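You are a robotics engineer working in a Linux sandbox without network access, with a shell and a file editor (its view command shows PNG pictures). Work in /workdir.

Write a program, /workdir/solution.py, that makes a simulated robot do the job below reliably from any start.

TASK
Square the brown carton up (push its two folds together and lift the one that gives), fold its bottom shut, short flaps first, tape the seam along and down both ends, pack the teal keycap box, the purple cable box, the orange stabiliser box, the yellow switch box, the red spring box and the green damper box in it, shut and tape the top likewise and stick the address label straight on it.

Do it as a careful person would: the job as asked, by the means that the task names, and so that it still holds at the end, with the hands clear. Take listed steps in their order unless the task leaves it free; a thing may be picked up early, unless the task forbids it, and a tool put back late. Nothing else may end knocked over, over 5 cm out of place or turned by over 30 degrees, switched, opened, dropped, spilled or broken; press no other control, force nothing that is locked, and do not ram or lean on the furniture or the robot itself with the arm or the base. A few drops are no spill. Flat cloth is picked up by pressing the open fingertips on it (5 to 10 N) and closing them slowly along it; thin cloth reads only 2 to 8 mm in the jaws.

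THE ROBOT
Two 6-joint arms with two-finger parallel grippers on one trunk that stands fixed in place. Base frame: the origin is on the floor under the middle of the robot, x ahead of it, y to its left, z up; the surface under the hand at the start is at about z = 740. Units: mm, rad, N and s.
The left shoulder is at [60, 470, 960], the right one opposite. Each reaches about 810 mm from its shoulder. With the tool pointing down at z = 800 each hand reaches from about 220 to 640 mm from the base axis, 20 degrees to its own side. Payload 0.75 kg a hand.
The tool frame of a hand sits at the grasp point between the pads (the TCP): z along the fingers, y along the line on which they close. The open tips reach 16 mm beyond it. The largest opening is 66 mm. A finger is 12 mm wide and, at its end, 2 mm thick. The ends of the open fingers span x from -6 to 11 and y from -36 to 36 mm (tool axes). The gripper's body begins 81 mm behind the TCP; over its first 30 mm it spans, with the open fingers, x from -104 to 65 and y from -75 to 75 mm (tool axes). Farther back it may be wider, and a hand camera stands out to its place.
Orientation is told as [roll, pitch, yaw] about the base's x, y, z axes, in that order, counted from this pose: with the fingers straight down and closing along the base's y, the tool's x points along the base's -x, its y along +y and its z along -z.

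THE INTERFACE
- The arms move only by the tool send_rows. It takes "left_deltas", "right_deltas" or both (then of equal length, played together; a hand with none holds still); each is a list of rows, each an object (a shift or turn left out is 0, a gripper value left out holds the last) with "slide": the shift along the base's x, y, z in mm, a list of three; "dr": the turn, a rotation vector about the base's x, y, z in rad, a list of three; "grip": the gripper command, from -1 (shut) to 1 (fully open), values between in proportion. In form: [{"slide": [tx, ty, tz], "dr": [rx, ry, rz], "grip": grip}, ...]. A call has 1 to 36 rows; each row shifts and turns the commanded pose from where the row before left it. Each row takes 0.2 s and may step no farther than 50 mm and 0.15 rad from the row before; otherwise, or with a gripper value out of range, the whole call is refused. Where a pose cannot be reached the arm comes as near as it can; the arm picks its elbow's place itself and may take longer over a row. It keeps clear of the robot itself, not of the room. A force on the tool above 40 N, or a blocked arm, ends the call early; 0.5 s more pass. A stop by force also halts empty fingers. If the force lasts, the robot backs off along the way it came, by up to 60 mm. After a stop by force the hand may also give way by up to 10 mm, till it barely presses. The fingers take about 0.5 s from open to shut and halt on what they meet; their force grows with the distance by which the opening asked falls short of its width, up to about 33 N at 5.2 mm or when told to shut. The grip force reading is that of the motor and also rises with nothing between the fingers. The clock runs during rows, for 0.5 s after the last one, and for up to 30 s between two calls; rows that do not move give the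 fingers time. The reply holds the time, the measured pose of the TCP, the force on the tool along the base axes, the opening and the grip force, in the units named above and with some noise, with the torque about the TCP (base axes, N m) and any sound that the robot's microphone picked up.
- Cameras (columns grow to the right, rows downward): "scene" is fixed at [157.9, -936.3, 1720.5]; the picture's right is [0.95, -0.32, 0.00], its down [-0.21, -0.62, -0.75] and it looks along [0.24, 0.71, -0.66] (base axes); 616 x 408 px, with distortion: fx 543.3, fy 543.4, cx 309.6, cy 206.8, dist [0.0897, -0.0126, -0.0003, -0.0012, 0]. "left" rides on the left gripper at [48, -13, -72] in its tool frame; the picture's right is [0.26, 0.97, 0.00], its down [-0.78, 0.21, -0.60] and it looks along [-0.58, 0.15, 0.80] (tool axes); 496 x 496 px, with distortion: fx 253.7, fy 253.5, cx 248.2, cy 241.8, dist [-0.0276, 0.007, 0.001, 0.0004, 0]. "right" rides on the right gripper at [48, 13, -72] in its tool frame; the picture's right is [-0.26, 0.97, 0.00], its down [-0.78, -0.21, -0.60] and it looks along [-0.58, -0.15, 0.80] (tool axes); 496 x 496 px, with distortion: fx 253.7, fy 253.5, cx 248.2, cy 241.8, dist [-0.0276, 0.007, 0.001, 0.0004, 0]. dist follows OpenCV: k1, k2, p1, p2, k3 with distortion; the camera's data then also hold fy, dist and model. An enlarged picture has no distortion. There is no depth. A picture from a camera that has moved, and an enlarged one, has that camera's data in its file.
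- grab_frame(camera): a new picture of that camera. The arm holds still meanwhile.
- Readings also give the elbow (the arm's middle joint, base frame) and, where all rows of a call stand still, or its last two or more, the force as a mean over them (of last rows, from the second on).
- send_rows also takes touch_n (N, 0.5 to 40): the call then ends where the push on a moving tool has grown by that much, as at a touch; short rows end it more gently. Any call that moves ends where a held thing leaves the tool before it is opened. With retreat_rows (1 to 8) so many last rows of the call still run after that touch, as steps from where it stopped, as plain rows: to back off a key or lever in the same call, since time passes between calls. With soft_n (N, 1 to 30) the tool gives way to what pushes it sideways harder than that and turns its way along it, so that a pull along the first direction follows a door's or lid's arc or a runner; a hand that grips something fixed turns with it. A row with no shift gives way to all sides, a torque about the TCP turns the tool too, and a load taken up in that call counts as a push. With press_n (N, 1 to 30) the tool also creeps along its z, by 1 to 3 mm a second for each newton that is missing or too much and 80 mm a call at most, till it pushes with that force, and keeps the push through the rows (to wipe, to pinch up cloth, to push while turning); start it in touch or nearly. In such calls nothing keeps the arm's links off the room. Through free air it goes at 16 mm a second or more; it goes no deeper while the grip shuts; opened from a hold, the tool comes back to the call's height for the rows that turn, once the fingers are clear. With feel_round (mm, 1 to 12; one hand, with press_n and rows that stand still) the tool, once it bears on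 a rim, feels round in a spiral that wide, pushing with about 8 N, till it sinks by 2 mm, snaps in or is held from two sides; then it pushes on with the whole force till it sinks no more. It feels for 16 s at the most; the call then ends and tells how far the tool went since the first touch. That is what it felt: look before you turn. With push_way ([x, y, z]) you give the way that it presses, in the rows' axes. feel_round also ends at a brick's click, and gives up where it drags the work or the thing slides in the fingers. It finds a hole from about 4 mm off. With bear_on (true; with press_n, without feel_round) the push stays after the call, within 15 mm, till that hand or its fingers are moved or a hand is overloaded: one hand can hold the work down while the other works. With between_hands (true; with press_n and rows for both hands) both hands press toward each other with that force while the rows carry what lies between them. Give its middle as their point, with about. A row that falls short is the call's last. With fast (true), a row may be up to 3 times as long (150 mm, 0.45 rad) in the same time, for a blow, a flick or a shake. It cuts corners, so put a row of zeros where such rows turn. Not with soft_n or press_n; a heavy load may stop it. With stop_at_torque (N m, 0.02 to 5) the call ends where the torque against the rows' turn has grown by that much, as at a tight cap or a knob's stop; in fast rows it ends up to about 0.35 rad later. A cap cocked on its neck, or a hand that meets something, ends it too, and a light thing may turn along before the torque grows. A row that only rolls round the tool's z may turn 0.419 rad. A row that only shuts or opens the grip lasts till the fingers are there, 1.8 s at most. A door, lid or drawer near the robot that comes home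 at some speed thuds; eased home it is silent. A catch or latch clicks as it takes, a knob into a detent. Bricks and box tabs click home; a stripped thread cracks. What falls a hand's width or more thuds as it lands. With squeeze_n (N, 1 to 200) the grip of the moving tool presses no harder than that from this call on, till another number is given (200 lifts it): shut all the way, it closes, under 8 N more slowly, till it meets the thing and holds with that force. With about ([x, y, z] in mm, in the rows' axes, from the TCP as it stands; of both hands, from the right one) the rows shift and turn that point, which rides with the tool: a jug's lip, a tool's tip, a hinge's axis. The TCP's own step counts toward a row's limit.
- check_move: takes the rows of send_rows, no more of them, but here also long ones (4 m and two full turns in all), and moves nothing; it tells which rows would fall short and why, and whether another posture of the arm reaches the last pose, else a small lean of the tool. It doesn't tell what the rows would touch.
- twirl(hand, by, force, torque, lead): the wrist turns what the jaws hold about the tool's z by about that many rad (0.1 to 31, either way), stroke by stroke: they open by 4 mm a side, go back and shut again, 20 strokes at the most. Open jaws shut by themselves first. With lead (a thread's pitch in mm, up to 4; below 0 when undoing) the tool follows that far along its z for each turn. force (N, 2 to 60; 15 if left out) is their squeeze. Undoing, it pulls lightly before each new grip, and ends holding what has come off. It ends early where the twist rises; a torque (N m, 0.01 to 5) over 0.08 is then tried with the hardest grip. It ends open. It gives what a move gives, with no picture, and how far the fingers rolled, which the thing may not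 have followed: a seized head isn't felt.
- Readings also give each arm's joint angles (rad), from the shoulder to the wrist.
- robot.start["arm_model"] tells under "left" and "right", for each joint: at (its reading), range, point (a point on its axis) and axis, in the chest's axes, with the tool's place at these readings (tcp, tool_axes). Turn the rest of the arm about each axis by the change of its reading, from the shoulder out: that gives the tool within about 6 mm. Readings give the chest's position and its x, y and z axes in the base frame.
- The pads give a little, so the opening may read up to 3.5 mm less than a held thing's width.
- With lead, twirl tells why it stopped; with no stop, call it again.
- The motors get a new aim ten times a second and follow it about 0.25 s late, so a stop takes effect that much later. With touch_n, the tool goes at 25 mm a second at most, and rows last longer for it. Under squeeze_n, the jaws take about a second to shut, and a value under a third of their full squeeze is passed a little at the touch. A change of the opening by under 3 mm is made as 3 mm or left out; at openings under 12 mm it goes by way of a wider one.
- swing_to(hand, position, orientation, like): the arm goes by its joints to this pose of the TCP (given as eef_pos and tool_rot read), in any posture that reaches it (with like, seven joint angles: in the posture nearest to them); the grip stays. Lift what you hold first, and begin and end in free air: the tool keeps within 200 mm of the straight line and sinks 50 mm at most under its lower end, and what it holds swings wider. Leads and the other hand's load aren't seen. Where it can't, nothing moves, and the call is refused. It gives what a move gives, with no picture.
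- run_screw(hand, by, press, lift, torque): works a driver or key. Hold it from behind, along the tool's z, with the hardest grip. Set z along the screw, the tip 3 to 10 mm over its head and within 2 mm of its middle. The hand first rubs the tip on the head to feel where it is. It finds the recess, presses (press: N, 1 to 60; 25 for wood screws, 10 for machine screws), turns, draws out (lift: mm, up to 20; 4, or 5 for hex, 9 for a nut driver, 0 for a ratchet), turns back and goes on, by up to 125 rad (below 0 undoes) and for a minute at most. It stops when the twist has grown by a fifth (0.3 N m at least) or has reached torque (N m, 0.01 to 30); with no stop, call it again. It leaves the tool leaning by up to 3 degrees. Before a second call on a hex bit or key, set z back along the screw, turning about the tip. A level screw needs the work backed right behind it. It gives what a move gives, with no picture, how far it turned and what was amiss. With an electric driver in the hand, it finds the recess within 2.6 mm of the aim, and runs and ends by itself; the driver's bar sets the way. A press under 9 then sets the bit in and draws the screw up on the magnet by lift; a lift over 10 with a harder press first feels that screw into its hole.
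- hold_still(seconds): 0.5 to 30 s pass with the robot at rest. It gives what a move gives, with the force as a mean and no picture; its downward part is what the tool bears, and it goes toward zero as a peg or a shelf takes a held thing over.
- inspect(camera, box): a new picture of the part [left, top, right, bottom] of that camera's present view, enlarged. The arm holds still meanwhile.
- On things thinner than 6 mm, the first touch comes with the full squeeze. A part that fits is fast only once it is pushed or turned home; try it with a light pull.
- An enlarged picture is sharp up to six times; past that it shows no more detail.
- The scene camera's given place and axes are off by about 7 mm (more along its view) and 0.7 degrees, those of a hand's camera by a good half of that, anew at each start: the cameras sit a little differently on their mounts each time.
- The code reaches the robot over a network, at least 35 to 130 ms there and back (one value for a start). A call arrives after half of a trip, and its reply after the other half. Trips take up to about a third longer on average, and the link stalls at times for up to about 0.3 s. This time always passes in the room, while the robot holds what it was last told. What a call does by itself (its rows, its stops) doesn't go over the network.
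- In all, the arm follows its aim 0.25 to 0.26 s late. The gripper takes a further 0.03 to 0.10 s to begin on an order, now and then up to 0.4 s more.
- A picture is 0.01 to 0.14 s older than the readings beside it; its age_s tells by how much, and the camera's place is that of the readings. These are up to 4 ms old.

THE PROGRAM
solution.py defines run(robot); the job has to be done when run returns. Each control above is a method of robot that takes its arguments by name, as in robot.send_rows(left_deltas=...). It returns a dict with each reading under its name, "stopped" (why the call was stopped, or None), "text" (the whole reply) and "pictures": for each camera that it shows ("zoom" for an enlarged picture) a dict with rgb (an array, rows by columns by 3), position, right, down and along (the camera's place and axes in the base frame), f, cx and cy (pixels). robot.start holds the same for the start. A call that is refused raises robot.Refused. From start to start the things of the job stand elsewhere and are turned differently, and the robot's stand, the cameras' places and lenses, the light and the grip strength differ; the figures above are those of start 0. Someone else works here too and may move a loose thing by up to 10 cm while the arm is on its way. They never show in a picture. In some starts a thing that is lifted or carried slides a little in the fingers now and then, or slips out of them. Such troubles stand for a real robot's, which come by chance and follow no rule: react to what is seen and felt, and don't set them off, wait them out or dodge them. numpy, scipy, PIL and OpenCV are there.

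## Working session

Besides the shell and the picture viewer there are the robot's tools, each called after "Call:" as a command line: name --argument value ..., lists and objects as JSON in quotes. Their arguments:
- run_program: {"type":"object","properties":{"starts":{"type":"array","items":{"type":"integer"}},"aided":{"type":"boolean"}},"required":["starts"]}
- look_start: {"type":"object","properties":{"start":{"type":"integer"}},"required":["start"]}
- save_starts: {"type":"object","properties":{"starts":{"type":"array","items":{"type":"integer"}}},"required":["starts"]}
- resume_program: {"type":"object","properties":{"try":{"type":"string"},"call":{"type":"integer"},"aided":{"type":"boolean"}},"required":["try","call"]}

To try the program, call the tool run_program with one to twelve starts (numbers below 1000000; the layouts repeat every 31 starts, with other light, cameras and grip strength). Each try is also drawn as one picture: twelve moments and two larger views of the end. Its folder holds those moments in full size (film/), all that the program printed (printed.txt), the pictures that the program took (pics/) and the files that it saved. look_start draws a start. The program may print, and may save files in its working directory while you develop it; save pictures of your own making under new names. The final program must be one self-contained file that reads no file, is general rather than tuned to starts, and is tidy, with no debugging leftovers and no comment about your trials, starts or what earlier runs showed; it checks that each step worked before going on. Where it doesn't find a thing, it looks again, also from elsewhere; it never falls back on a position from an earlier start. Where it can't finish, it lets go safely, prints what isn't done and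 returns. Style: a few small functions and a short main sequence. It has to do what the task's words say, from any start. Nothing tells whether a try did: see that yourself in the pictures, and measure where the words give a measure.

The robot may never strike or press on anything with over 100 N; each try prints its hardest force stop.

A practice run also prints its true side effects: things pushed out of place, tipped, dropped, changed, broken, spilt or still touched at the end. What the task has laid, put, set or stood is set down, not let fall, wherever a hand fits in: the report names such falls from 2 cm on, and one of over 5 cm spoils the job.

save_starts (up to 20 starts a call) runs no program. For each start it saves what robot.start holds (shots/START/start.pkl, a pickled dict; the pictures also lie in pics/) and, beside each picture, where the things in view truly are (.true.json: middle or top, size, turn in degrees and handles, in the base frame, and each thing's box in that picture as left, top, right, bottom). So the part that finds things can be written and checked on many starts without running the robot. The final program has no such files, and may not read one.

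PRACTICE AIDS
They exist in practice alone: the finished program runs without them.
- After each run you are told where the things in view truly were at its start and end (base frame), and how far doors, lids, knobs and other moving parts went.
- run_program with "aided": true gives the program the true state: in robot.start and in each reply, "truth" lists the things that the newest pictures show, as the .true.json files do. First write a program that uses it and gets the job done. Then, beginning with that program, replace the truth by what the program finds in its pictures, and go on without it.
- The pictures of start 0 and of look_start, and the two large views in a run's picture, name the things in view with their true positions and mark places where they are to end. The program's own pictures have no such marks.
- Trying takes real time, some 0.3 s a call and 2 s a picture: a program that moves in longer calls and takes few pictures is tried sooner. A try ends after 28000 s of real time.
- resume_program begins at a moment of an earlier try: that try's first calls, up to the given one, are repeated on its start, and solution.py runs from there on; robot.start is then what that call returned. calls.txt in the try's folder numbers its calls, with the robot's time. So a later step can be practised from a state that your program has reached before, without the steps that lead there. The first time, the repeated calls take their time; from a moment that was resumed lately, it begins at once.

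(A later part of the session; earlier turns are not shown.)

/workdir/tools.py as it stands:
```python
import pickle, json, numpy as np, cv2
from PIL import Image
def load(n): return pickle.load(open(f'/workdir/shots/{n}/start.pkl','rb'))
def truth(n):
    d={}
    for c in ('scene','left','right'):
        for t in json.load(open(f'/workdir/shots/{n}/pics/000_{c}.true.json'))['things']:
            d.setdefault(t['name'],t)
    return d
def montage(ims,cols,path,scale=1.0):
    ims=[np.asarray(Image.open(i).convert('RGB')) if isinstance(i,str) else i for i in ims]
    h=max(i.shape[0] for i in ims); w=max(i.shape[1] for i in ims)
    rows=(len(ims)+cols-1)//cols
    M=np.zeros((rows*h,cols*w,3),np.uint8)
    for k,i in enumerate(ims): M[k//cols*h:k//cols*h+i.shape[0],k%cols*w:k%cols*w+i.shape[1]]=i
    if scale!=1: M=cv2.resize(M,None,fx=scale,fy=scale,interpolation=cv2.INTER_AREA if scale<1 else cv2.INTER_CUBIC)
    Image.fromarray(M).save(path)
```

View /workdir/tmp/m.png

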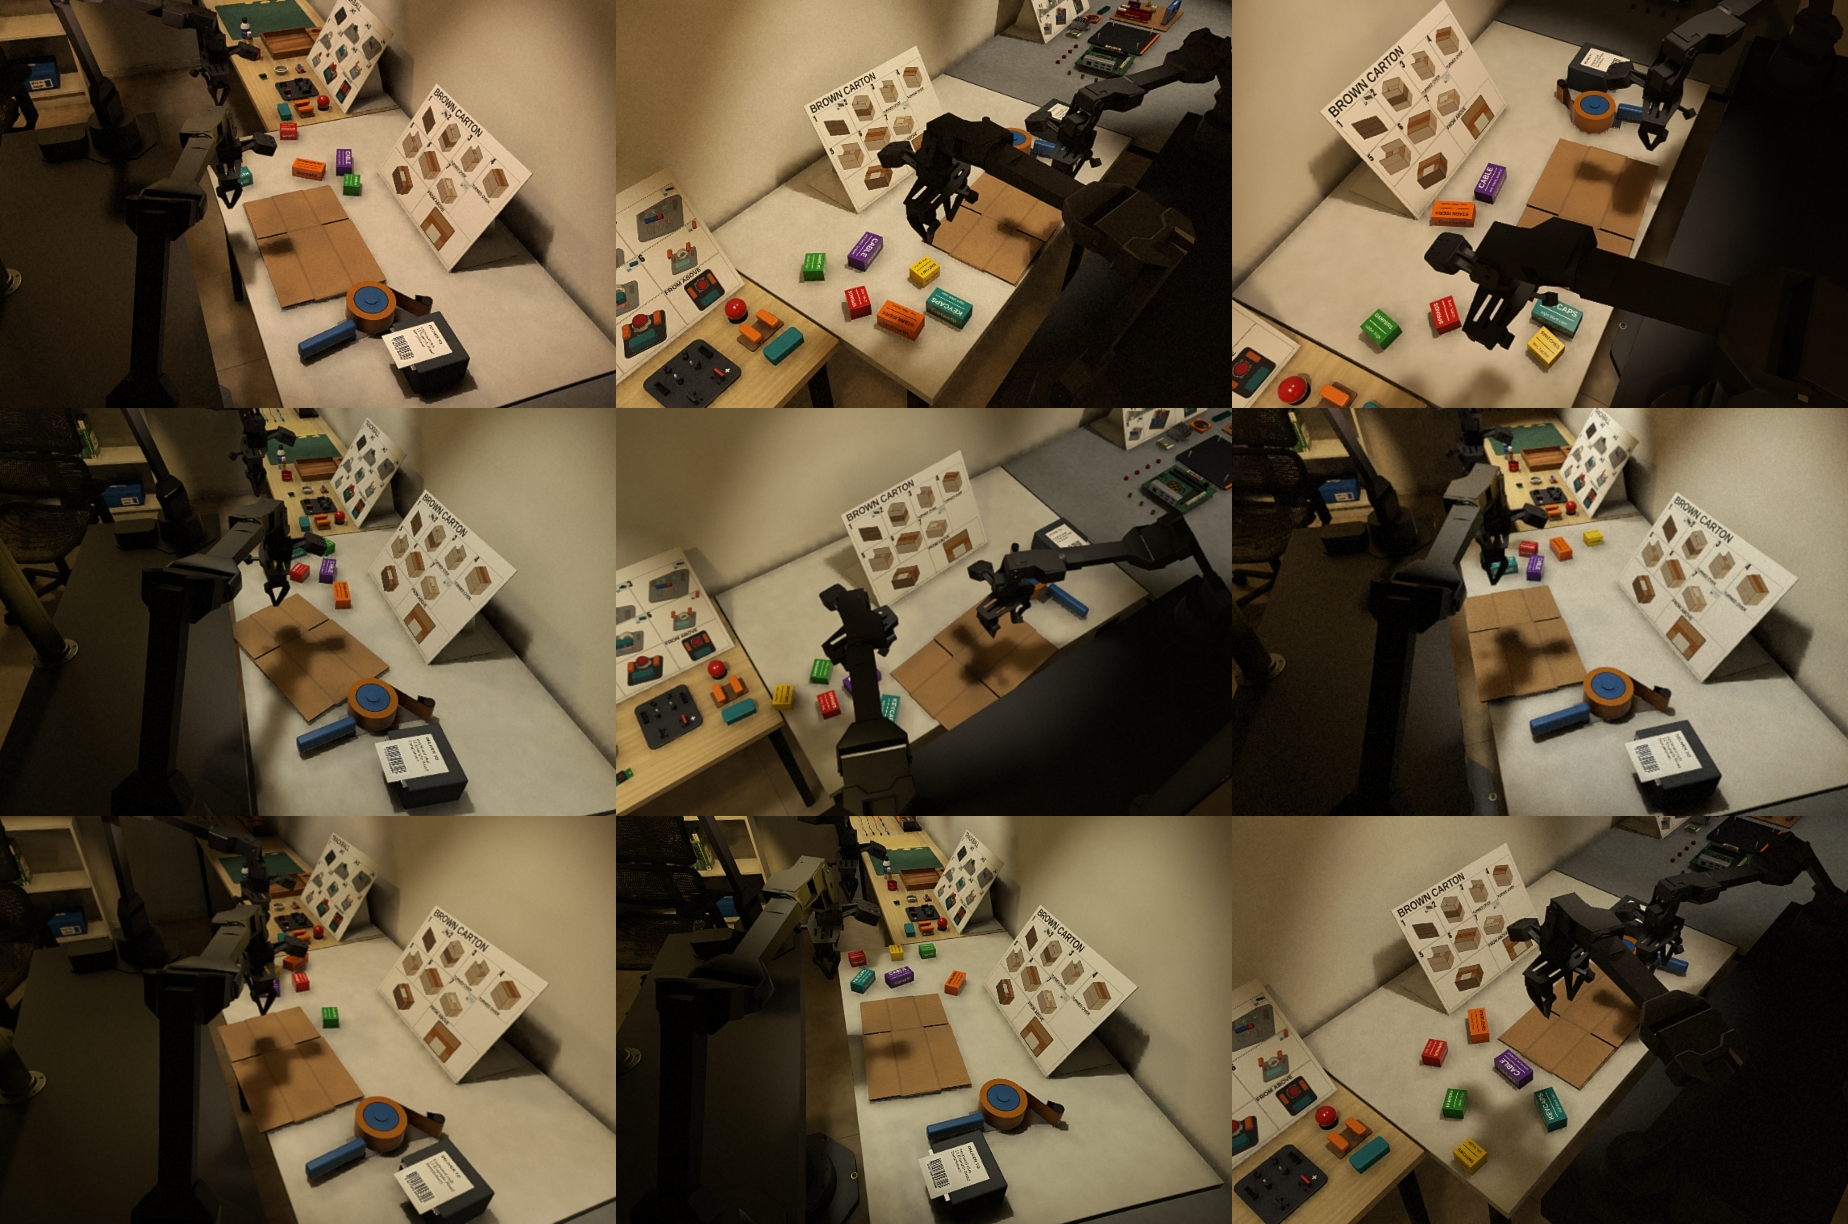

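View /workdir/tmp/m0.png

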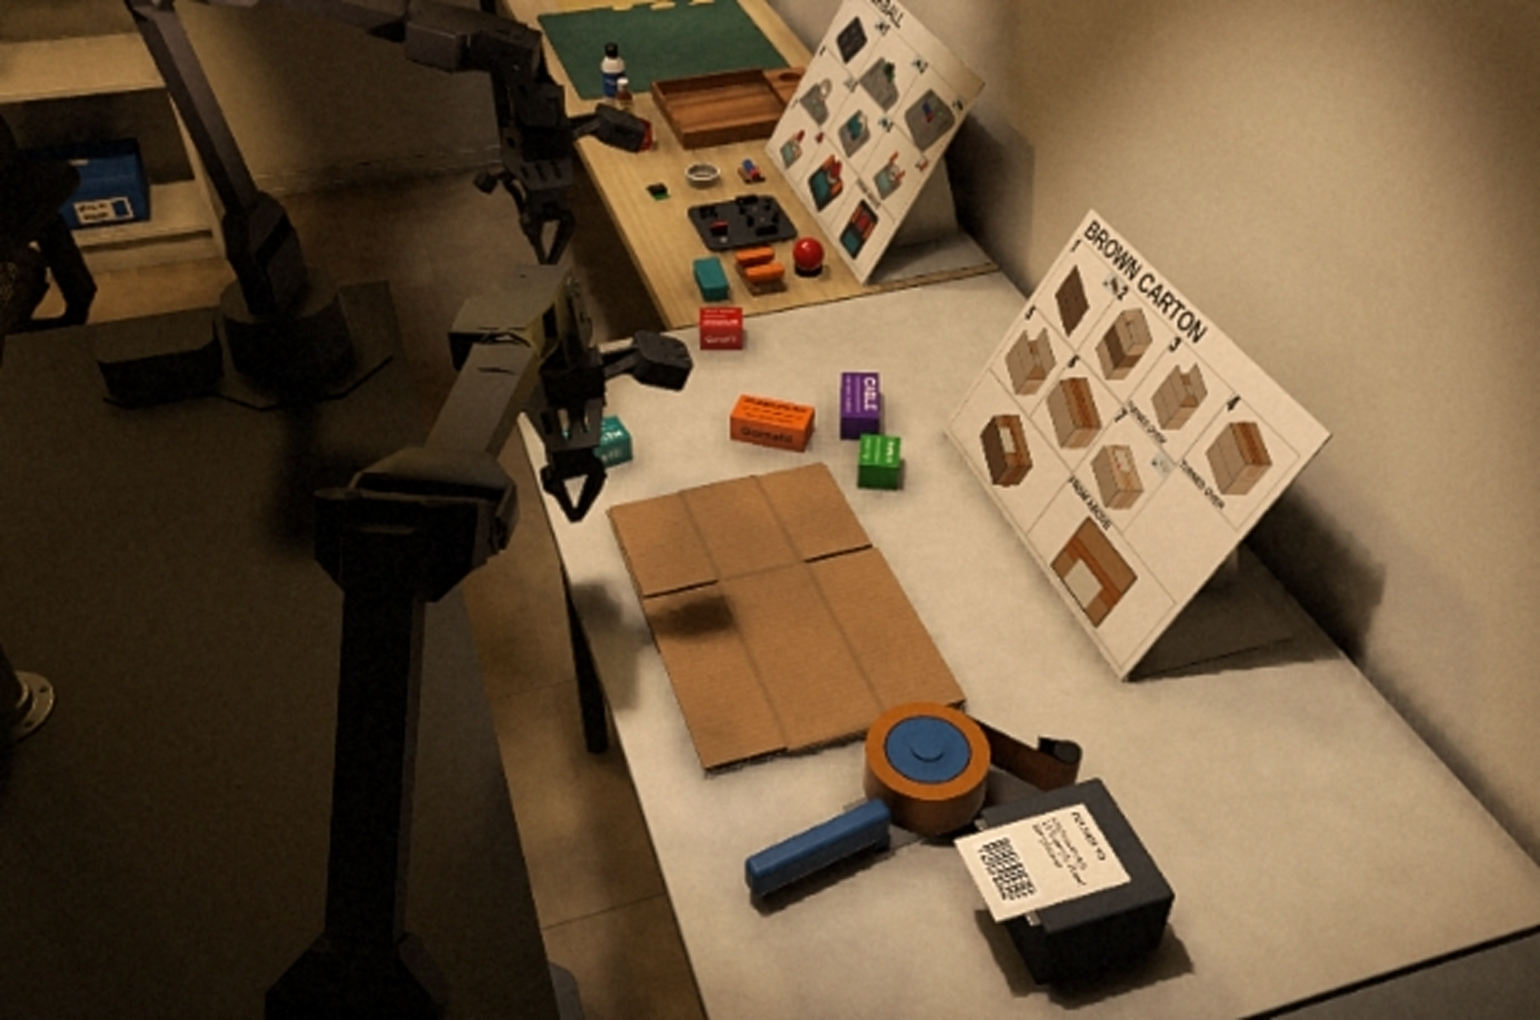

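```bash
cd /workdir; python3 -c "
from tools import *
montage([load(n)['pictures']['scene']['rgb'] for n in range(9,21)],3,'tmp/m.png')
montage([load(n)['pictures']['scene']['rgb'] for n in range(21,31)],3,'tmp/m2.png')
for n in (2,12):
    for k,v in truth(n).items():
        if 'box' not in k: print(n,v)
"
```

```text
2 {'name': 'brown carton', 'centre': [376.0, 165.0, 742.0], 'size': [230.0, 96.0, 4.0], 'yaw': -85.0, 'tilt': 0, 'foot_top_z': [740.0, 743.0]}
2 {'name': 'brown carton inside', 'top': [334.0, 161.0, 823.0], 'size': [218.0, 148.0], 'yaw': -85.0}
2 {'name': 'address label', 'centre': [511.0, -350.0, 815.0], 'size': [76.0, 114.0, 0.0], 'yaw': -90.0, 'tilt': 0, 'foot_top_z': [814.0, 816.0], 'box': [349, 48, 398, 72]}
2 {'name': 'brown carton back bottom flap', 'centre': [300.0, -2.0, 751.0], 'handles': [[271.0, -42.0, 751.0]], 'moves': 'turns', 'axis': [0.08, -1.0, 0.0], 'pivot': [340.0, 2.0, 751.0], 'now': 0.0, 'shut_open': [90.0, 0.0], 'box': [368, 157, 427, 240]}
2 {'name': 'brown carton back wall', 'centre': [388.0, 5.0, 751.0], 'moves': 'turns', 'axis': [-1.0, -0.08, 0.0], 'pivot': [398.0, -109.0, 749.0], 'now': 178.0, 'shut_open': [90.0, 0.0], 'box': [326, 145, 396, 229]}
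2 {'name': 'brown carton front bottom flap', 'centre': [287.0, 158.0, 742.0], 'handles': [[252.0, 192.0, 742.0]], 'moves': 'turns', 'axis': [-0.08, 1.0, 0.0], 'pivot': [328.0, 161.0, 742.0], 'now': 0.0, 'shut_open': [90.0, 0.0], 'box': [367, 228, 403, 257]}
2 {'name': 'brown carton back top flap', 'centre': [477.0, 13.0, 751.0], 'handles': [[509.0, 15.0, 751.0]], 'moves': 'turns', 'axis': [-0.08, 1.0, 0.0], 'pivot': [436.0, 9.0, 751.0], 'now': 0.0, 'shut_open': [90.0, 0.0], 'box': [294, 138, 357, 215]}
2 {'name': 'brown carton left bottom flap', 'centre': [288.0, 193.0, 748.0], 'handles': [[258.0, 165.0, 749.0]], 'moves': 'turns', 'axis': [0.08, -1.0, 0.03], 'pivot': [329.0, 196.0, 748.0], 'now': 0.0, 'shut_open': [90.0, 0.0], 'box': [363, 229, 401, 256]}
2 {'name': 'brown carton left wall', 'centre': [373.0, 200.0, 748.0], 'moves': 'turns', 'axis': [-1.0, -0.08, 0.0], 'pivot': [379.0, 120.0, 749.0], 'now': 2.0, 'shut_open': [90.0, 0.0], 'box': [327, 216, 365, 290]}
2 {'name': 'blue tape gun', 'centre': [445.0, -221.0, 769.0], 'size': [307.0, 125.0, 58.0], 'yaw': 10.0, 'tilt': 0, 'foot_top_z': [740.0, 798.0], 'handles': [[356.0, -254.0, 769.0]], 'box': [324, 78, 429, 133]}
12 {'name': 'brown carton', 'centre': [524.0, 73.0, 742.0], 'size': [230.0, 96.0, 4.0], 'yaw': -163.0, 'tilt': 0, 'foot_top_z': [740.0, 743.0]}
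12 {'name': 'brown carton inside', 'top': [512.0, 113.0, 823.0], 'size': [218.0, 148.0], 'yaw': -163.0}
12 {'name': 'address label', 'centre': [633.0, -396.0, 815.0], 'size': [76.0, 114.0, 0.0], 'yaw': -82.0, 'tilt': 0, 'foot_top_z': [814.0, 816.0], 'box': [450, 314, 531, 382]}
12 {'name': 'brown carton right wall', 'centre': [338.0, 15.0, 745.0], 'moves': 'turns', 'axis': [-0.3, 0.96, 0.0], 'pivot': [414.0, 39.0, 743.0], 'now': 2.0, 'shut_open': [90.0, 0.0], 'box': [164, 316, 198, 340]}
12 {'name': 'brown carton back wall', 'centre': [372.0, 26.0, 751.0], 'moves': 'turns', 'axis': [-0.3, 0.96, 0.0], 'pivot': [262.0, -9.0, 749.0], 'now': 178.0, 'shut_open': [90.0, 0.0], 'box': [162, 251, 281, 340]}
12 {'name': 'brown carton right top flap', 'centre': [363.0, -66.0, 745.0], 'handles': [[373.0, -97.0, 745.0]], 'moves': 'turns', 'axis': [-0.95, -0.3, 0.03], 'pivot': [351.0, -27.0, 745.0], 'now': -0.0, 'shut_open': [90.0, 0.0], 'box': [199, 309, 287, 361]}
12 {'name': 'brown carton back top flap', 'centre': [398.0, -59.0, 751.0], 'handles': [[407.0, -90.0, 751.0]], 'moves': 'turns', 'axis': [0.96, 0.3, 0.0], 'pivot': [386.0, -20.0, 751.0], 'now': 0.0, 'shut_open': [90.0, 0.0], 'box': [200, 271, 310, 360]}
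12 {'name': 'brown carton front bottom flap', 'centre': [498.0, 158.0, 742.0], 'handles': [[524.0, 200.0, 742.0]], 'moves': 'turns', 'axis': [0.96, 0.3, 0.0], 'pivot': [510.0, 119.0, 742.0], 'now': 0.0, 'shut_open': [90.0, 0.0], 'box': [223, 239, 246, 252]}
12 {'name': 'brown carton back bottom flap', 'centre': [345.0, 110.0, 751.0], 'handles': [[300.0, 130.0, 751.0]], 'moves': 'turns', 'axis': [-0.96, -0.3, 0.0], 'pivot': [357.0, 72.0, 751.0], 'now': 0.0, 'shut_open': [90.0, 0.0], 'box': [149, 239, 245, 313]}
12 {'name': 'brown carton left bottom flap', 'centre': [533.0, 164.0, 748.0], 'handles': [[499.0, 188.0, 749.0]], 'moves': 'turns', 'axis': [-0.95, -0.3, 0.03], 'pivot': [545.0, 126.0, 748.0], 'now': 0.0, 'shut_open': [90.0, 0.0], 'box': [223, 209, 292, 252]}
```

View /workdir/tmp/m.png

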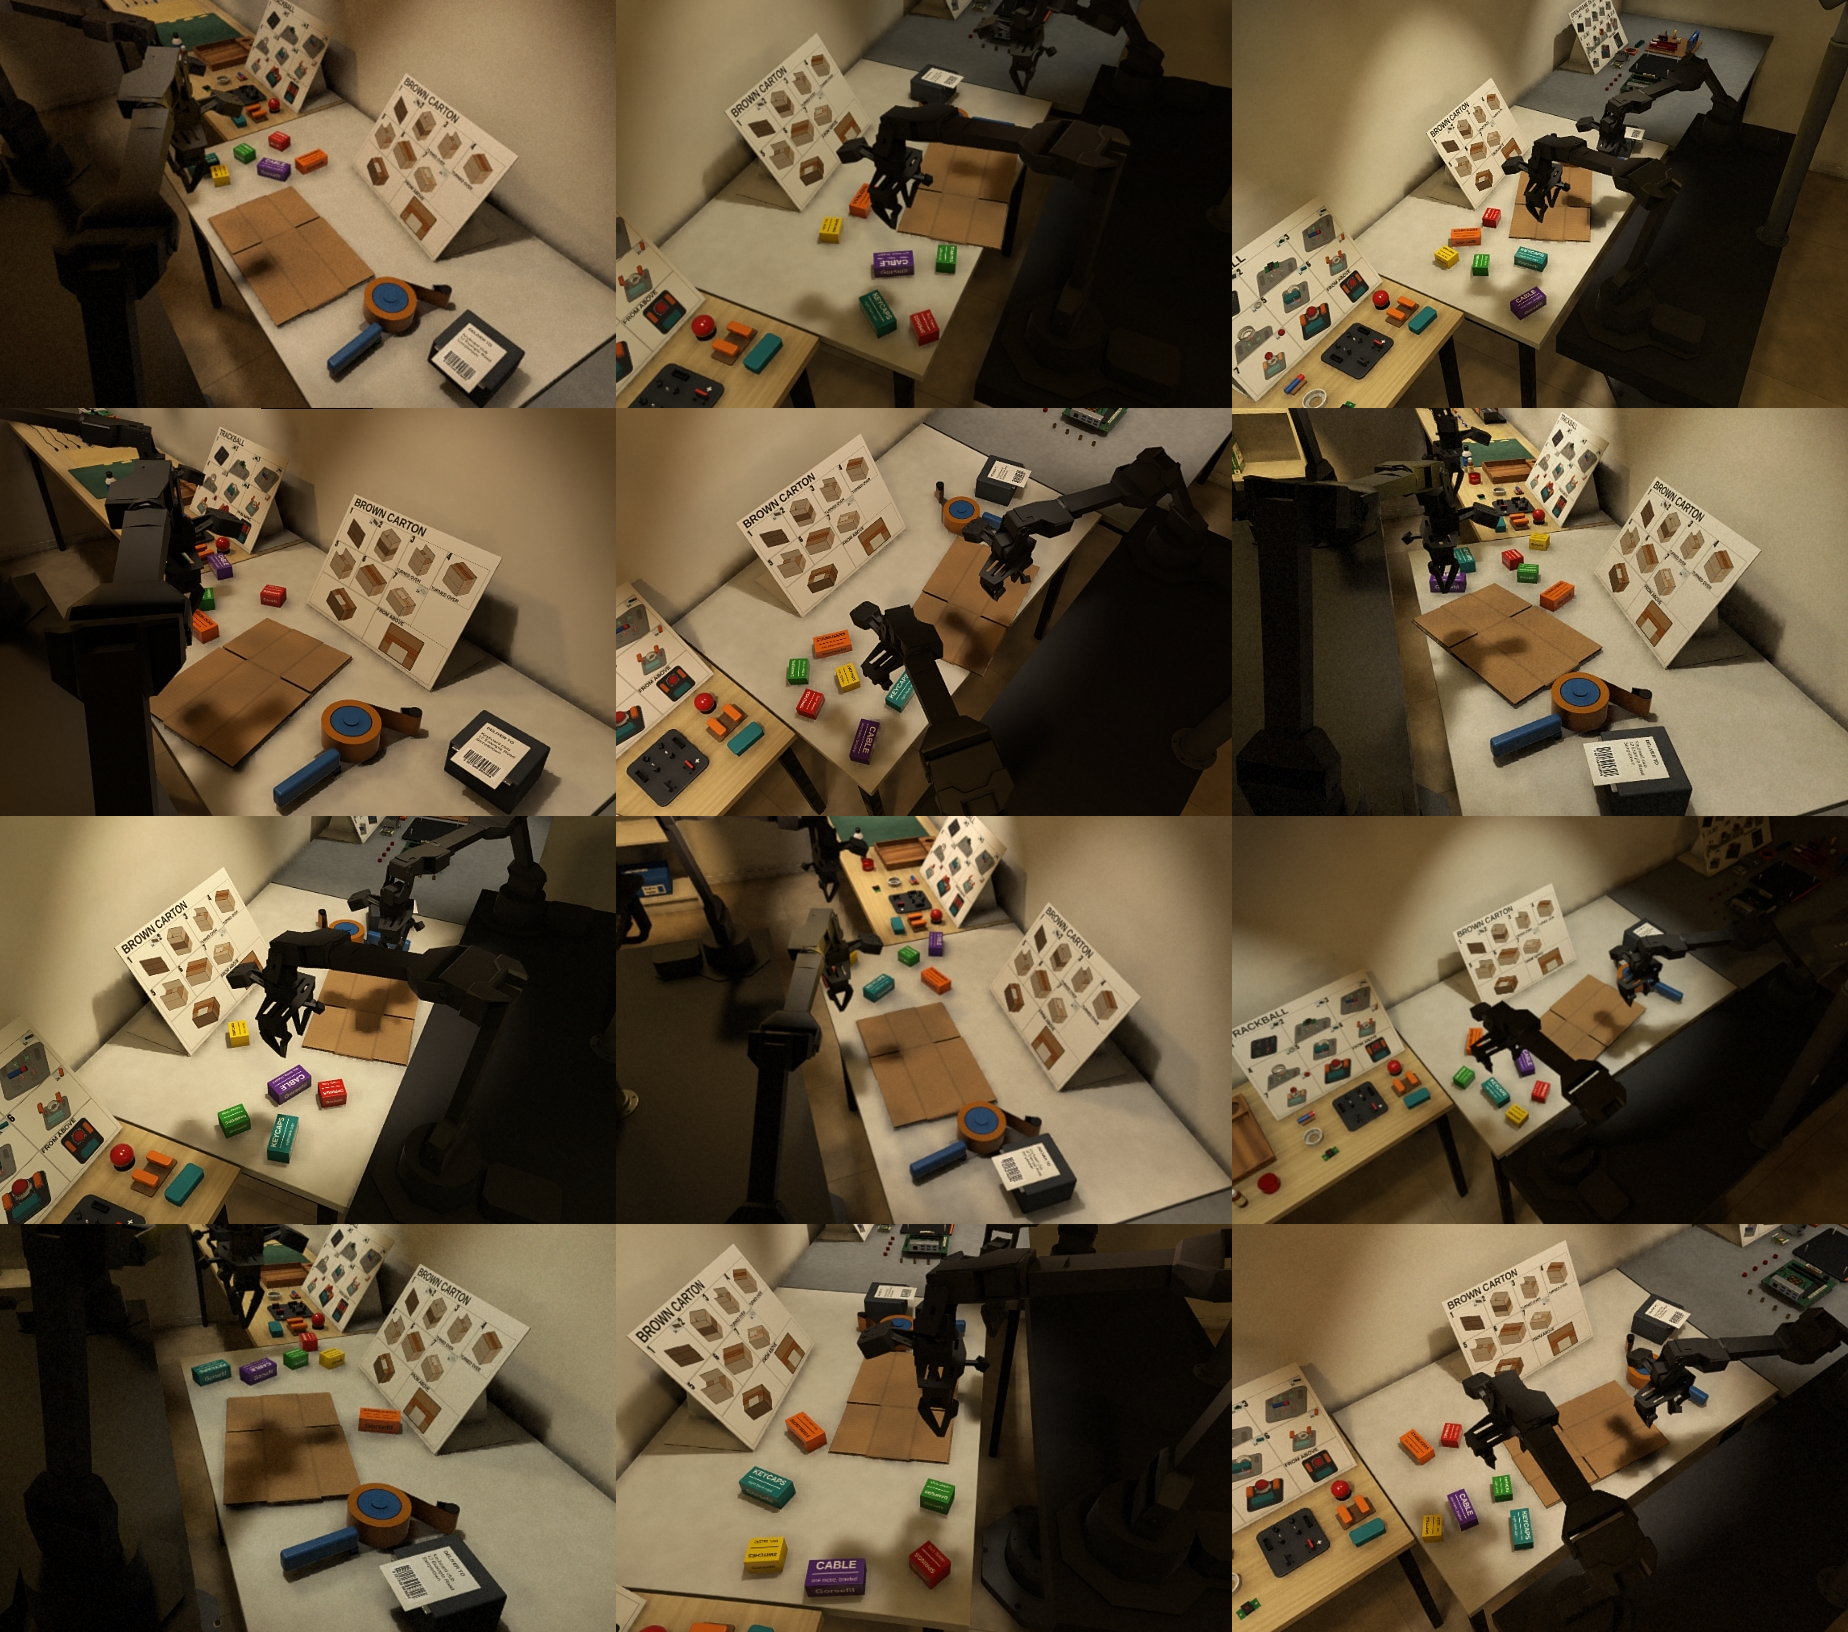

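View /workdir/tmp/m2.png

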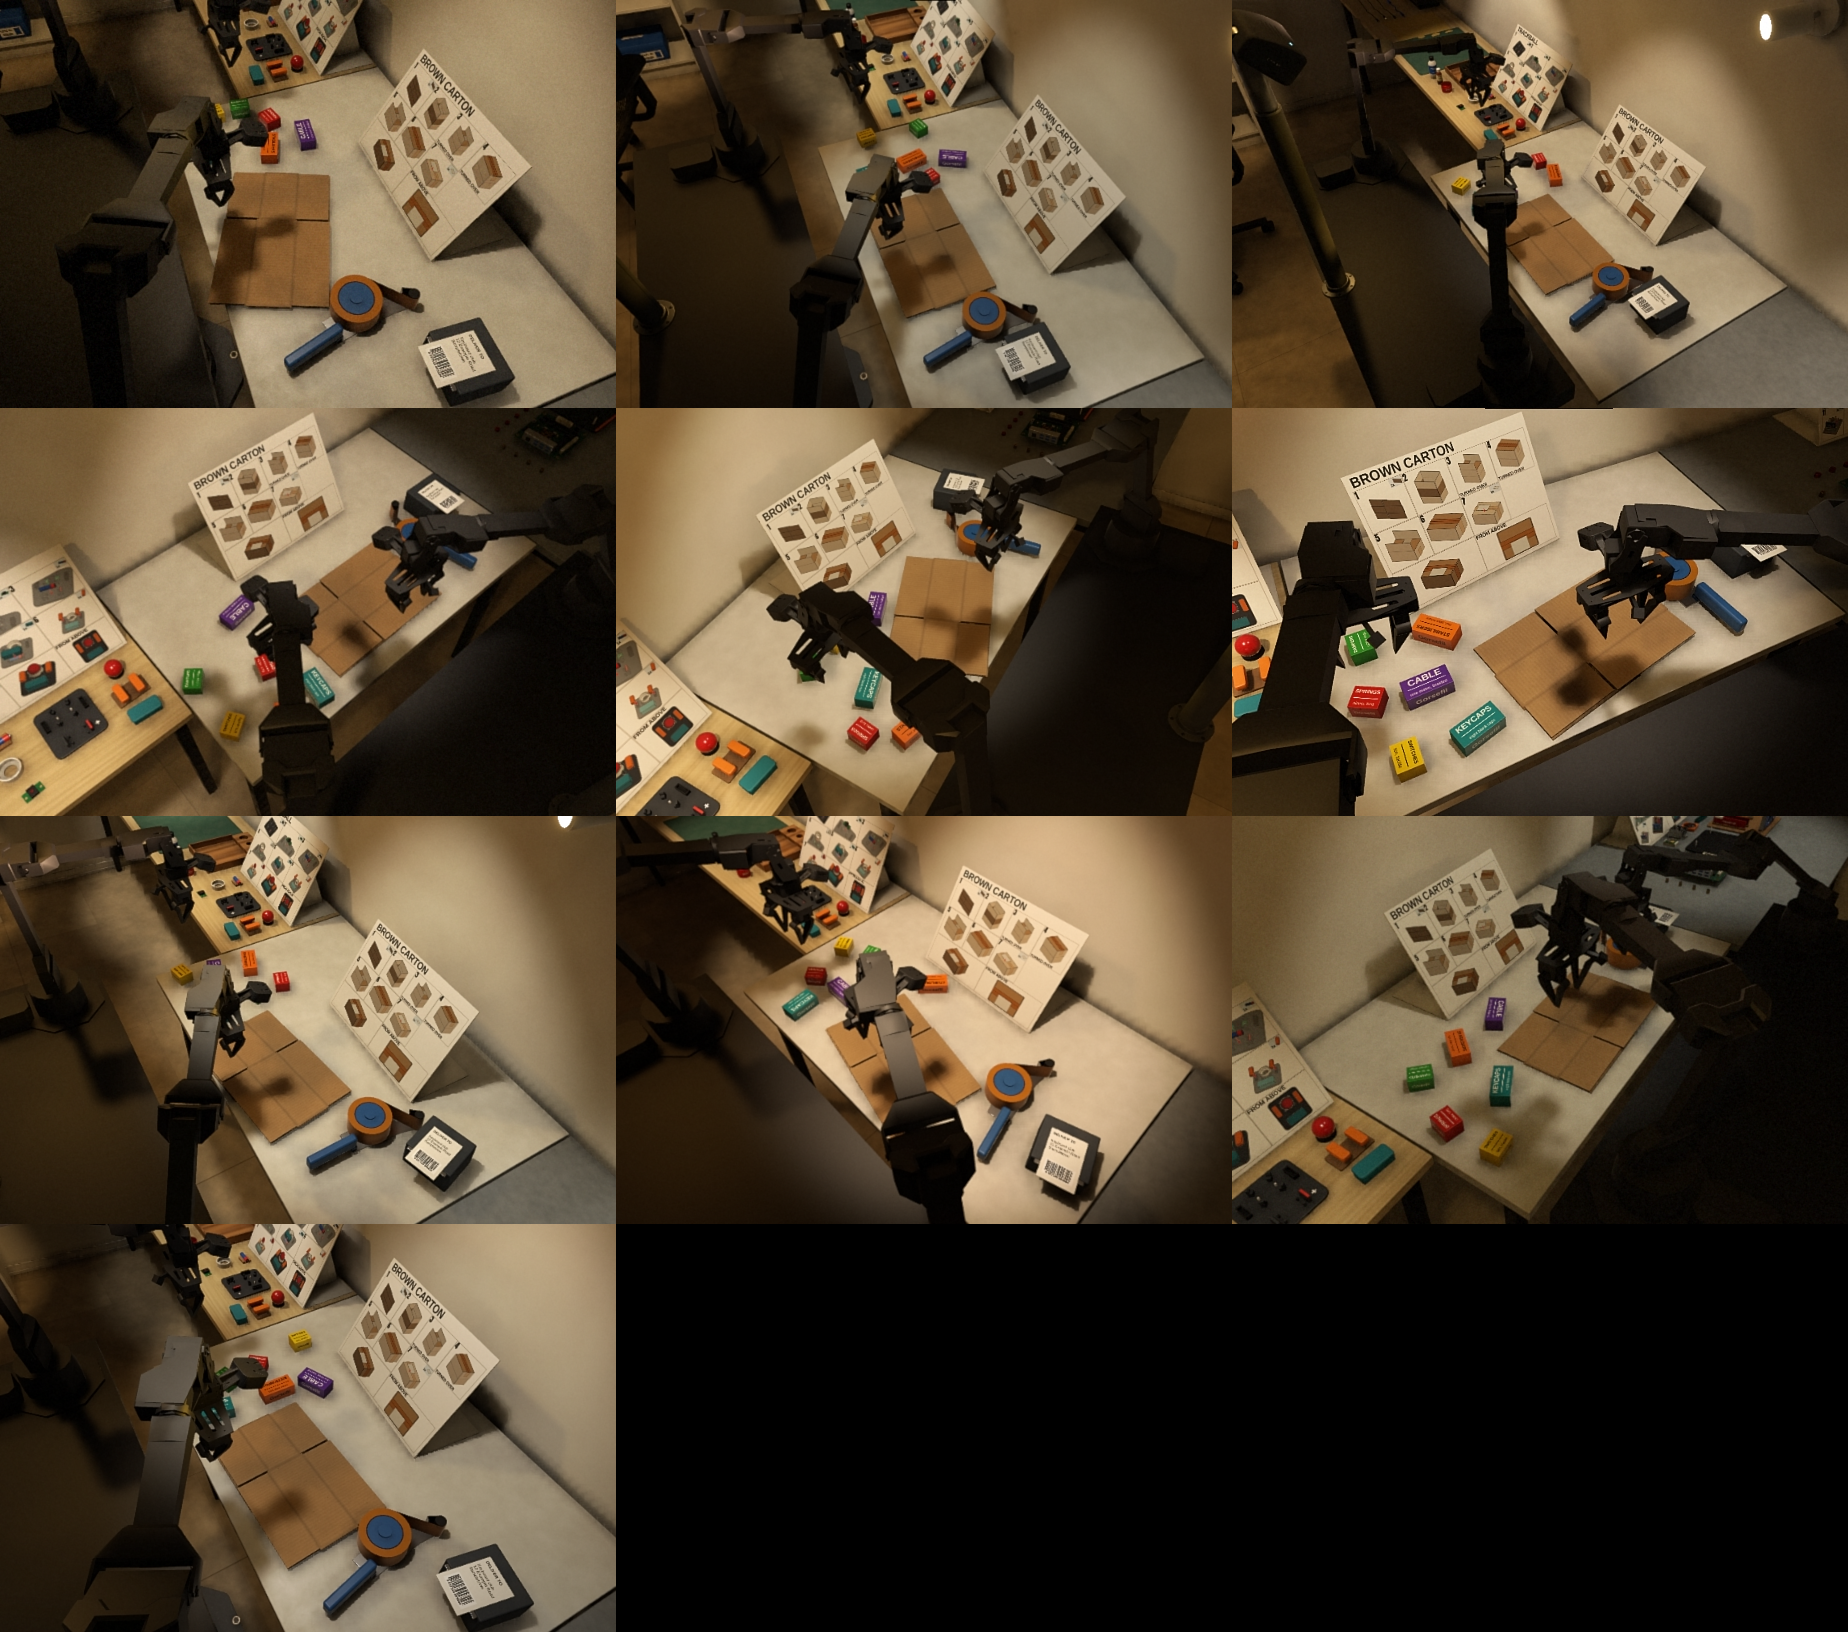

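```bash
cd /workdir; cat > solution.py <<'E'
import os, sys, time
def run(robot):
    print(os.getcwd(), os.listdir('.'))
    print([m for m in dir(robot) if not m.startswith('_')])
    t=time.time()
    r=robot.inspect(camera='scene', box=[380,80,540,280])
    print(time.time()-t, r['text'])
    print({k:(v if k!='rgb' else v.shape) for k,v in r['pictures']['zoom'].items()})
    r=robot.inspect(camera='scene', box=[290,270,480,400])
    r=robot.inspect(camera='scene', box=[230,170,400,320])
    t=time.time()
    r=robot.send_rows(right_deltas=[{'slide':[0,-40,0]}]*3)
    print(time.time()-t, r['text'], list(r['pictures']), list(r))
    print(r.get('truth'))
E
```

```text
(no output)
```

Call:
run_program --starts '[0]' --aided true

```text
start 0: the program ran to its end; ended at 2 s after 4 calls; force stops 0; side effects: none; picture: runs/003_start0/film.png
truly, at the start (base frame, mm): brown carton middle [476.0, 90.0, 742.0], turned -90.0 degrees; teal keycap box middle [350.0, 297.0, 758.0], turned -171.0 degrees; brown carton inside top [434.0, 90.0, 823.0], turned -90.0 degrees; purple cable box middle [675.0, 276.0, 758.0], turned -111.0 degrees; orange stabiliser box middle [565.0, 276.0, 758.0], turned -35.0 degrees; yellow switch box middle [327.0, 436.0, 758.0], turned 48.0 degrees; red spring box middle [566.0, 486.0, 758.0], turned 163.0 degrees; green damper box middle [657.0, 169.0, 758.0], turned -115.0 degrees; address label middle [561.0, -400.0, 815.0], turned -90.0 degrees; brown carton back bottom flap middle [387.0, -70.0, 751.0], turned to 0.0 degrees (shut 90.0, open 0.0); brown carton front bottom flap middle [387.0, 90.0, 742.0], turned to 0.0 degrees (shut 90.0, open 0.0); brown carton left bottom flap middle [391.0, 125.0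, 748.0], turned to 0.0 degrees (shut 90.0, open 0.0); brown carton right bottom flap middle [391.0, -105.0, 745.0], turned to -0.0 degrees (shut 90.0, open 0.0); brown carton back wall middle [476.0, -70.0, 751.0], turned to 178.0 degrees (shut 90.0, open 0.0); brown carton left wall middle [476.0, 125.0, 748.0], turned to 2.0 degrees (shut 90.0, open 0.0); brown carton right wall middle [476.0, -105.0, 745.0], turned to 2.0 degrees (shut 90.0, open 0.0)
truly, at the end (base frame, mm): brown carton middle [476.0, 90.0, 742.0], turned -90.0 degrees; teal keycap box middle [350.0, 297.0, 758.0], turned -171.0 degrees; brown carton inside top [434.0, 90.0, 823.0], turned -90.0 degrees; purple cable box middle [675.0, 276.0, 758.0], turned -111.0 degrees; orange stabiliser box middle [565.0, 276.0, 758.0], turned -35.0 degrees; yellow switch box middle [327.0, 436.0, 758.0], turned 48.0 degrees; red spring box middle [566.0, 486.0, 758.0], turned 163.0 degrees; green damper box middle [657.0, 169.0, 758.0], turned -115.0 degrees; address label middle [561.0, -400.0, 815.0], turned -90.0 degrees; brown carton back bottom flap middle [387.0, -70.0, 751.0], turned to 0.0 degrees (shut 90.0, open 0.0); brown carton right bottom flap middle [391.0, -105.0, 745.0], turned to -0.0 degrees (shut 90.0, open 0.0); brown carton back wall middle [476.0, -70.0, 751.0], turned to 178.0 degrees (shut 90.0, open 0.0); brown carton right wall middle [476.0, -105.0, 745.0], turned to 2.0 degrees (shut 90.0, open 0.0); brown carton front bottom flap middle [387.0, 90.0, 742.0], turned to 0.0 degrees (shut 90.0, open 0.0); brown carton left bottom flap middle [391.0, 125.0, 748.0], turned to 0.0 degrees (shut 90.0, open 0.0); blue tape gun middle [495.0, -271.0, 769.0], turned 10.0 degrees
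truly, parts that move: brown carton back bottom flap turns from 90 (shut) to 0 (open) degrees: 0 at the start, 0 to 0 on the way, 0 at the end; brown carton front bottom flap turns from 90 (shut) to 0 (open) degrees: 0 at the start, 0 to 0 on the way, 0 at the end; brown carton left bottom flap turns from 90 (shut) to 0 (open) degrees: 0 at the start, 0 to 0 on the way, 0 at the end; brown carton right bottom flap turns from 90 (shut) to 0 (open) degrees: -0 at the start, -0 to -0 on the way, -0 at the end; brown carton back wall turns from 90 (shut) to 0 (open) degrees: 178 at the start, 178 to 178 on the way, 178 at the end; brown carton left wall turns from 90 (shut) to 0 (open) degrees: 2 at the start, 2 to 2 on the way, 2 at the end; brown carton right wall turns from 90 (shut) to 0 (open) degrees: 2 at the start, 2 to 2 on the way, 2 at the end
], 'yaw': -171.0, 'tilt': 0, 'foot_top_z': [740.0, 776.0]}, {'name': 'brown carton inside', 'top': [434.0, 90.0, 823.0], 'size': [218.0, 148.0], 'yaw': -90.0}, {'name': 'purple cable box', 'centre': [675.0, 276.0, 758.0], 'size': [90.0, 45.0, 36.0], 'yaw': -111.0, 'tilt': 0, 'foot_top_z': [740.0, 776.0]}, {'name': 'orange stabiliser box', 'centre': [565.0, 276.0, 758.0], 'size': [90.0, 45.0, 36.0], 'yaw': -35.0, 'tilt': 0, 'foot_top_z': [740.0, 776.0]}, {'name': 'yellow switch box', 'centre': [327.0, 436.0, 758.0], 'size': [55.0, 45.0, 36.0], 'yaw': 48.0, 'tilt': 0, 'foot_top_z': [740.0, 776.0]}, {'name': 'red spring box', 'centre': [566.0, 486.0, 758.0], 'size': [55.0, 45.0, 36.0], 'yaw': 163.0, 'tilt': 0, 'foot_top_z': [740.0, 776.0]}, {'name': 'green damper box', 'centre': [657.0, 169.0, 758.0], 'size': [55.0, 45.0, 36.0], 'yaw': -115.0, 'tilt': 0, 'foot_top_z': [740.0, 776.0]}, {'name': 'address label', 'centre': [561.0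, -400.0, 815.0], 'size': [76.0, 114.0, 0.0], 'yaw': -90.0, 'tilt': 0, 'foot_top_z': [814.0, 816.0]}, {'name': 'brown carton back bottom flap', 'centre': [387.0, -70.0, 751.0], 'handles': [[355.0, -107.0, 751.0]], 'moves': 'turns', 'axis': [0.0, -1.0, 0.0], 'pivot': [428.0, -70.0, 751.0], 'now': 0.0, 'shut_open': [90.0, 0.0]}, {'name': 'brown carton right bottom flap', 'centre': [391.0, -105.0, 745.0], 'handles': [[359.0, -79.0, 744.0]], 'moves': 'turns', 'axis': [0.0, 1.0, -0.03], 'pivot': [432.0, -105.0, 745.0], 'now': -0.0, 'shut_open': [90.0, 0.0]}, {'name': 'brown carton back wall', 'centre': [476.0, -70.0, 751.0], 'moves': 'turns', 'axis': [-1.0, 0.0, 0.0], 'pivot': [476.0, -185.0, 749.0], 'now': 178.0, 'shut_open': [90.0, 0.0]}, {'name': 'brown carton right wall', 'centre': [476.0, -105.0, 745.0], 'moves': 'turns', 'axis': [-1.0, 0.0, 0.0], 'pivot': [476.0, -25.0, 743.0], 'now': 2.0, 'shut_open': [90.0, 0.0]}, {'name': 'brown carton front bottom flap', 'centre': [387.0, 90.0, 742.0], 'handles': [[355.0, 127.0, 742.0]], 'moves': 'turns', 'axis': [0.0, 1.0, 0.0], 'pivot': [428.0, 90.0, 742.0], 'now': 0.0, 'shut_open': [90.0, 0.0]}, {'name': 'brown carton left bottom flap', 'centre': [391.0, 125.0, 748.0], 'handles': [[359.0, 99.0, 749.0]], 'moves': 'turns', 'axis': [0.0, -1.0, 0.03], 'pivot': [432.0, 125.0, 748.0], 'now': 0.0, 'shut_open': [90.0, 0.0]}, {'name': 'blue tape gun', 'centre': [495.0, -271.0, 769.0], 'size': [307.0, 125.0, 58.0], 'yaw': 10.0, 'tilt': 0, 'foot_top_z': [740.0, 798.0], 'handles': [[406.0, -304.0, 769.0]]}]
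```

```bash
cd /workdir; ls -R runs/003_start0; cut -c1-1500 runs/003_start0/printed.txt; cat runs/003_start0/calls.txt
```

```text
runs/003_start0:
calls.txt
film
film.png
pics
printed.txt
solution.py

runs/003_start0/film:
00_0s.png
01_0s.png
02_0s.png
03_0s.png
04_0s.png
05_0s.png
06_2s.png
07_2s.png
08_2s.png
09_2s.png
10_2s.png
11_2s.png

runs/003_start0/pics:
000_left.json
000_left.png
000_right.json
000_right.png
000_scene.json
000_scene.png
001_zoom.json
001_zoom.png
002_zoom.json
002_zoom.png
003_zoom.json
003_zoom.png
/workdir/runs/003_start0 ['.link', 'solution.py', 'printed.txt', 'pics']
['Refused', 'start']
0.9818158149719238 2.06 times; it has an f, cx and cy of its own
{'position': array([ 157.9, -936.3, 1720.5]), 'right': array([ 0.9466, -0.3223,  0.    ]), 'down': array([-0.2127, -0.6246, -0.7514]), 'along': array([ 0.2422,  0.7113, -0.6598]), 'f': 1121.2, 'cx': 1.2, 'cy': 259.9, 'age_s': 0.043, 'rgb': (411, 616, 3)}
0.9556241035461426 time: 1.5
left_eef_pos: [335.5, 346.7, 995.5]
left_tool_rot: [0.003, 0.007, 0.0]
left_contact_force: [1.9, -0.4, 2.0]
left_torque: [0.08, 0.19, -0.01]
left_finger_gap: 66.0
left_gripper_force: 0.1
left_joint angles: [0.421, -0.157, 0.0, 1.965, 0.0, 1.344, 0.421]
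left_elbow: [71.0, 465.0, 1265.9]
right_eef_pos: [289.8, -115.6, 945.5]
right_tool_rot: [-0.022, 0.019, 0.002]
right_contact_force: [4.5, 8.5, 0.1]
right_torque: [-0.18, 0.04, 0.01]
right_finger_gap: 66.0
right_gripper_force: 0.1
right_joint angles: [0.993, 0.283, 0.0, 1.58, 0.003, 1.309, 0.991]
right_elbow: [136.9, -351.7, 1230.9]
right joints allow a turn about the tool's z of: [1.92, -4.014]
chest position: [-0.3, 0.0, 959.8]
chest axes: [[1.0, 0.0, 0.0], [0.0, 1.0, 0.0], [0.0, 0.0, 1.0]] [] ['stopped', 'text', 'time', 'left_eef_pos', 'left_tool_rot', 'left_contact_force', 'left_torque', 'left_finger_gap', 'left_gripper_force', 'left_joint angles', 'left_elbow', 'right_eef_pos', 'right_tool_rot', 'right_contact_force', 'right_torque', 'right_finger_gap', 'right_gripper_force', 'right_joint angles', 'right_elbow', "right joints allow a turn about the tool's z of", 'chest position', 'chest axes', 'truth', 'pictures']
[{'name': 'brown carton', 'centre': [476.0, 90.0, 742.0], 'size': [230.0, 96.0, 4.0], 'yaw': -90.0, 'tilt': 0, 'foot_top_z': [740.0, 743.0]}, {'name': 'teal keycap box', 'centre': [350.0, 297.0, 758.0], 'size': [90.0, 45.0, 36.0], 'yaw': -171.0, 'tilt': 0, 'foot_top_z': [740.0, 776.0]}, {'name': 'brown carton inside', 'top': [434.0, 90.0, 823.0], 'size': [218.0, 148.0], 'yaw': -90.0}, {'name': 'purple cable box', 'centre': [675.0, 276.0, 758.0], 'size': [90.0, 45.0, 36.0], 'yaw': -111.0, 'tilt': 0, 'foot_top_z': [740.0, 776.0]}, {'name': 'orange stabiliser box', 'centre': [565.0, 276.0, 758.0], 'size': [90.0, 45.0, 36.0], 'yaw': -35.0, 'tilt': 0, 'foot_top_z': [740.0, 776.0]}, {'name': 'yellow switch box', 'centre': [327.0, 436.0, 758.0], 'size': [55.0, 45.0, 36.0], 'yaw': 48.0, 'tilt': 0, 'foot_top_z': [740.0, 776.0]}, {'name': 'red spring box', 'centre':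 [566.0, 486.0, 758.0], 'size': [55.0, 45.0, 36.0], 'yaw': 163.0, 'tilt': 0, 'foot_top_z': [740.0, 776.0]}, {'name': 'green damper box', 'centre': [657.0, 169.0, 758.0], 'size': [55.0, 45.0, 36.0], 'yaw': -115.0, 'tilt': 0, 'foot_top_z': [740.0, 776.0]}, {'name': 'address label', 'centre': [561.0, -400.0, 815.0], 'size': [76.0, 114.0, 0.0], 'yaw': -90.0, 'tilt': 0, 'foot_top_z': [814.0, 816.0]}, {'name': 'brown carton back bottom flap', 'centre': [387.0, -70.0, 751.0], 'handles': [[355.0, -107.0, 751.0]], 'moves': 'turns', 'axis': [0.0, -1.0, 0.0], 'pivot': [428.0, -70.0, 751.0], 'now': 0.0, 'shut_open': [90.0, 0.0]}, {'name
1 0.1 s inspect
2 0.2 s inspect
3 0.3 s inspect
4 1.5 s send_rows
```

View /workdir/runs/003_start0/film.png

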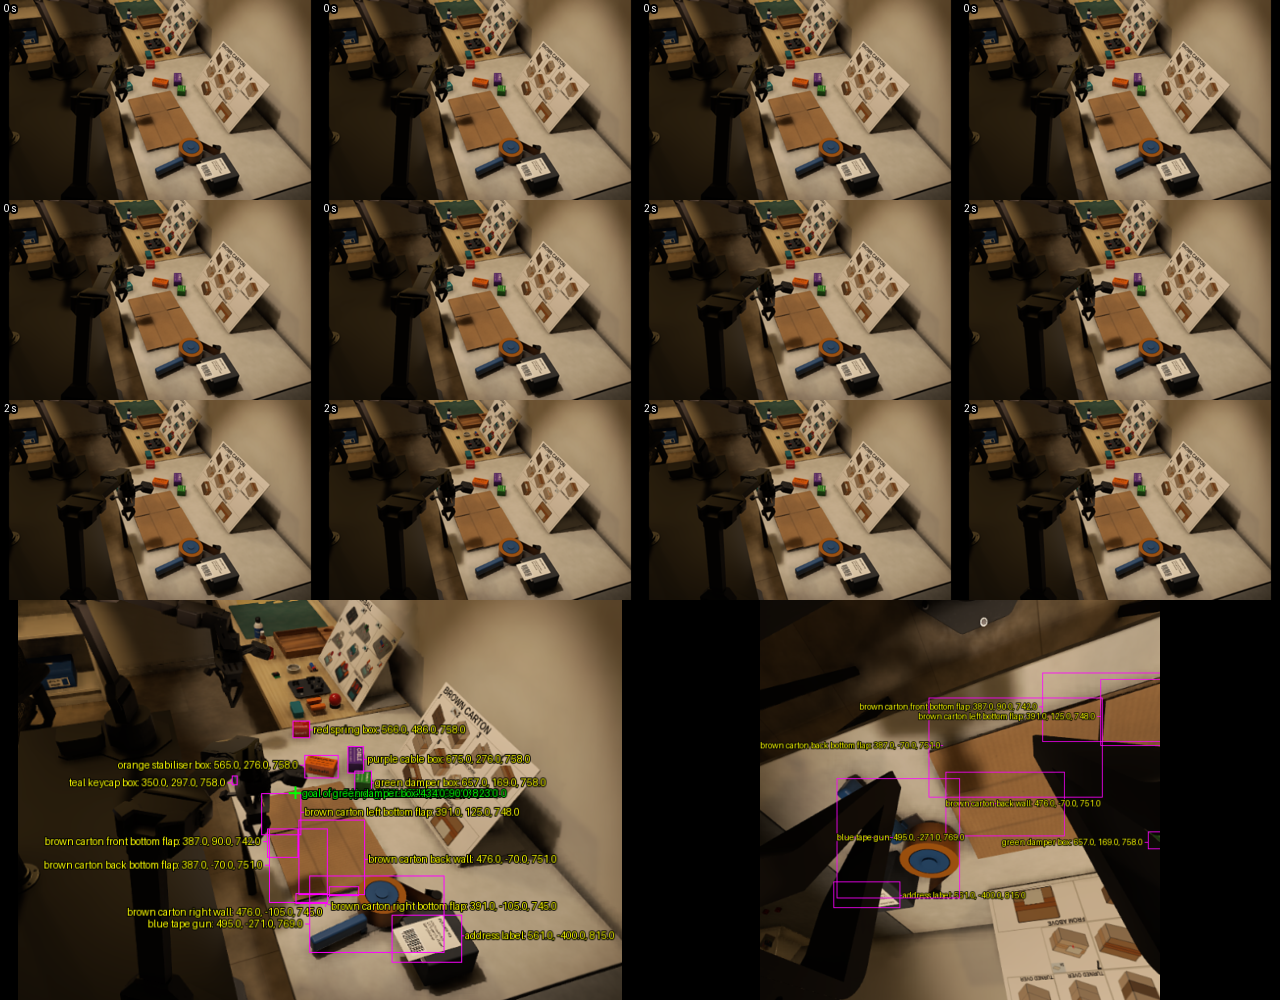

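```bash
cd /workdir; python3 -c "
from tools import *
import glob
montage(sorted(glob.glob('runs/003_start0/pics/*zoom.png')),2,'tmp/m.png',1.5)"
```

```text
(no output)
```

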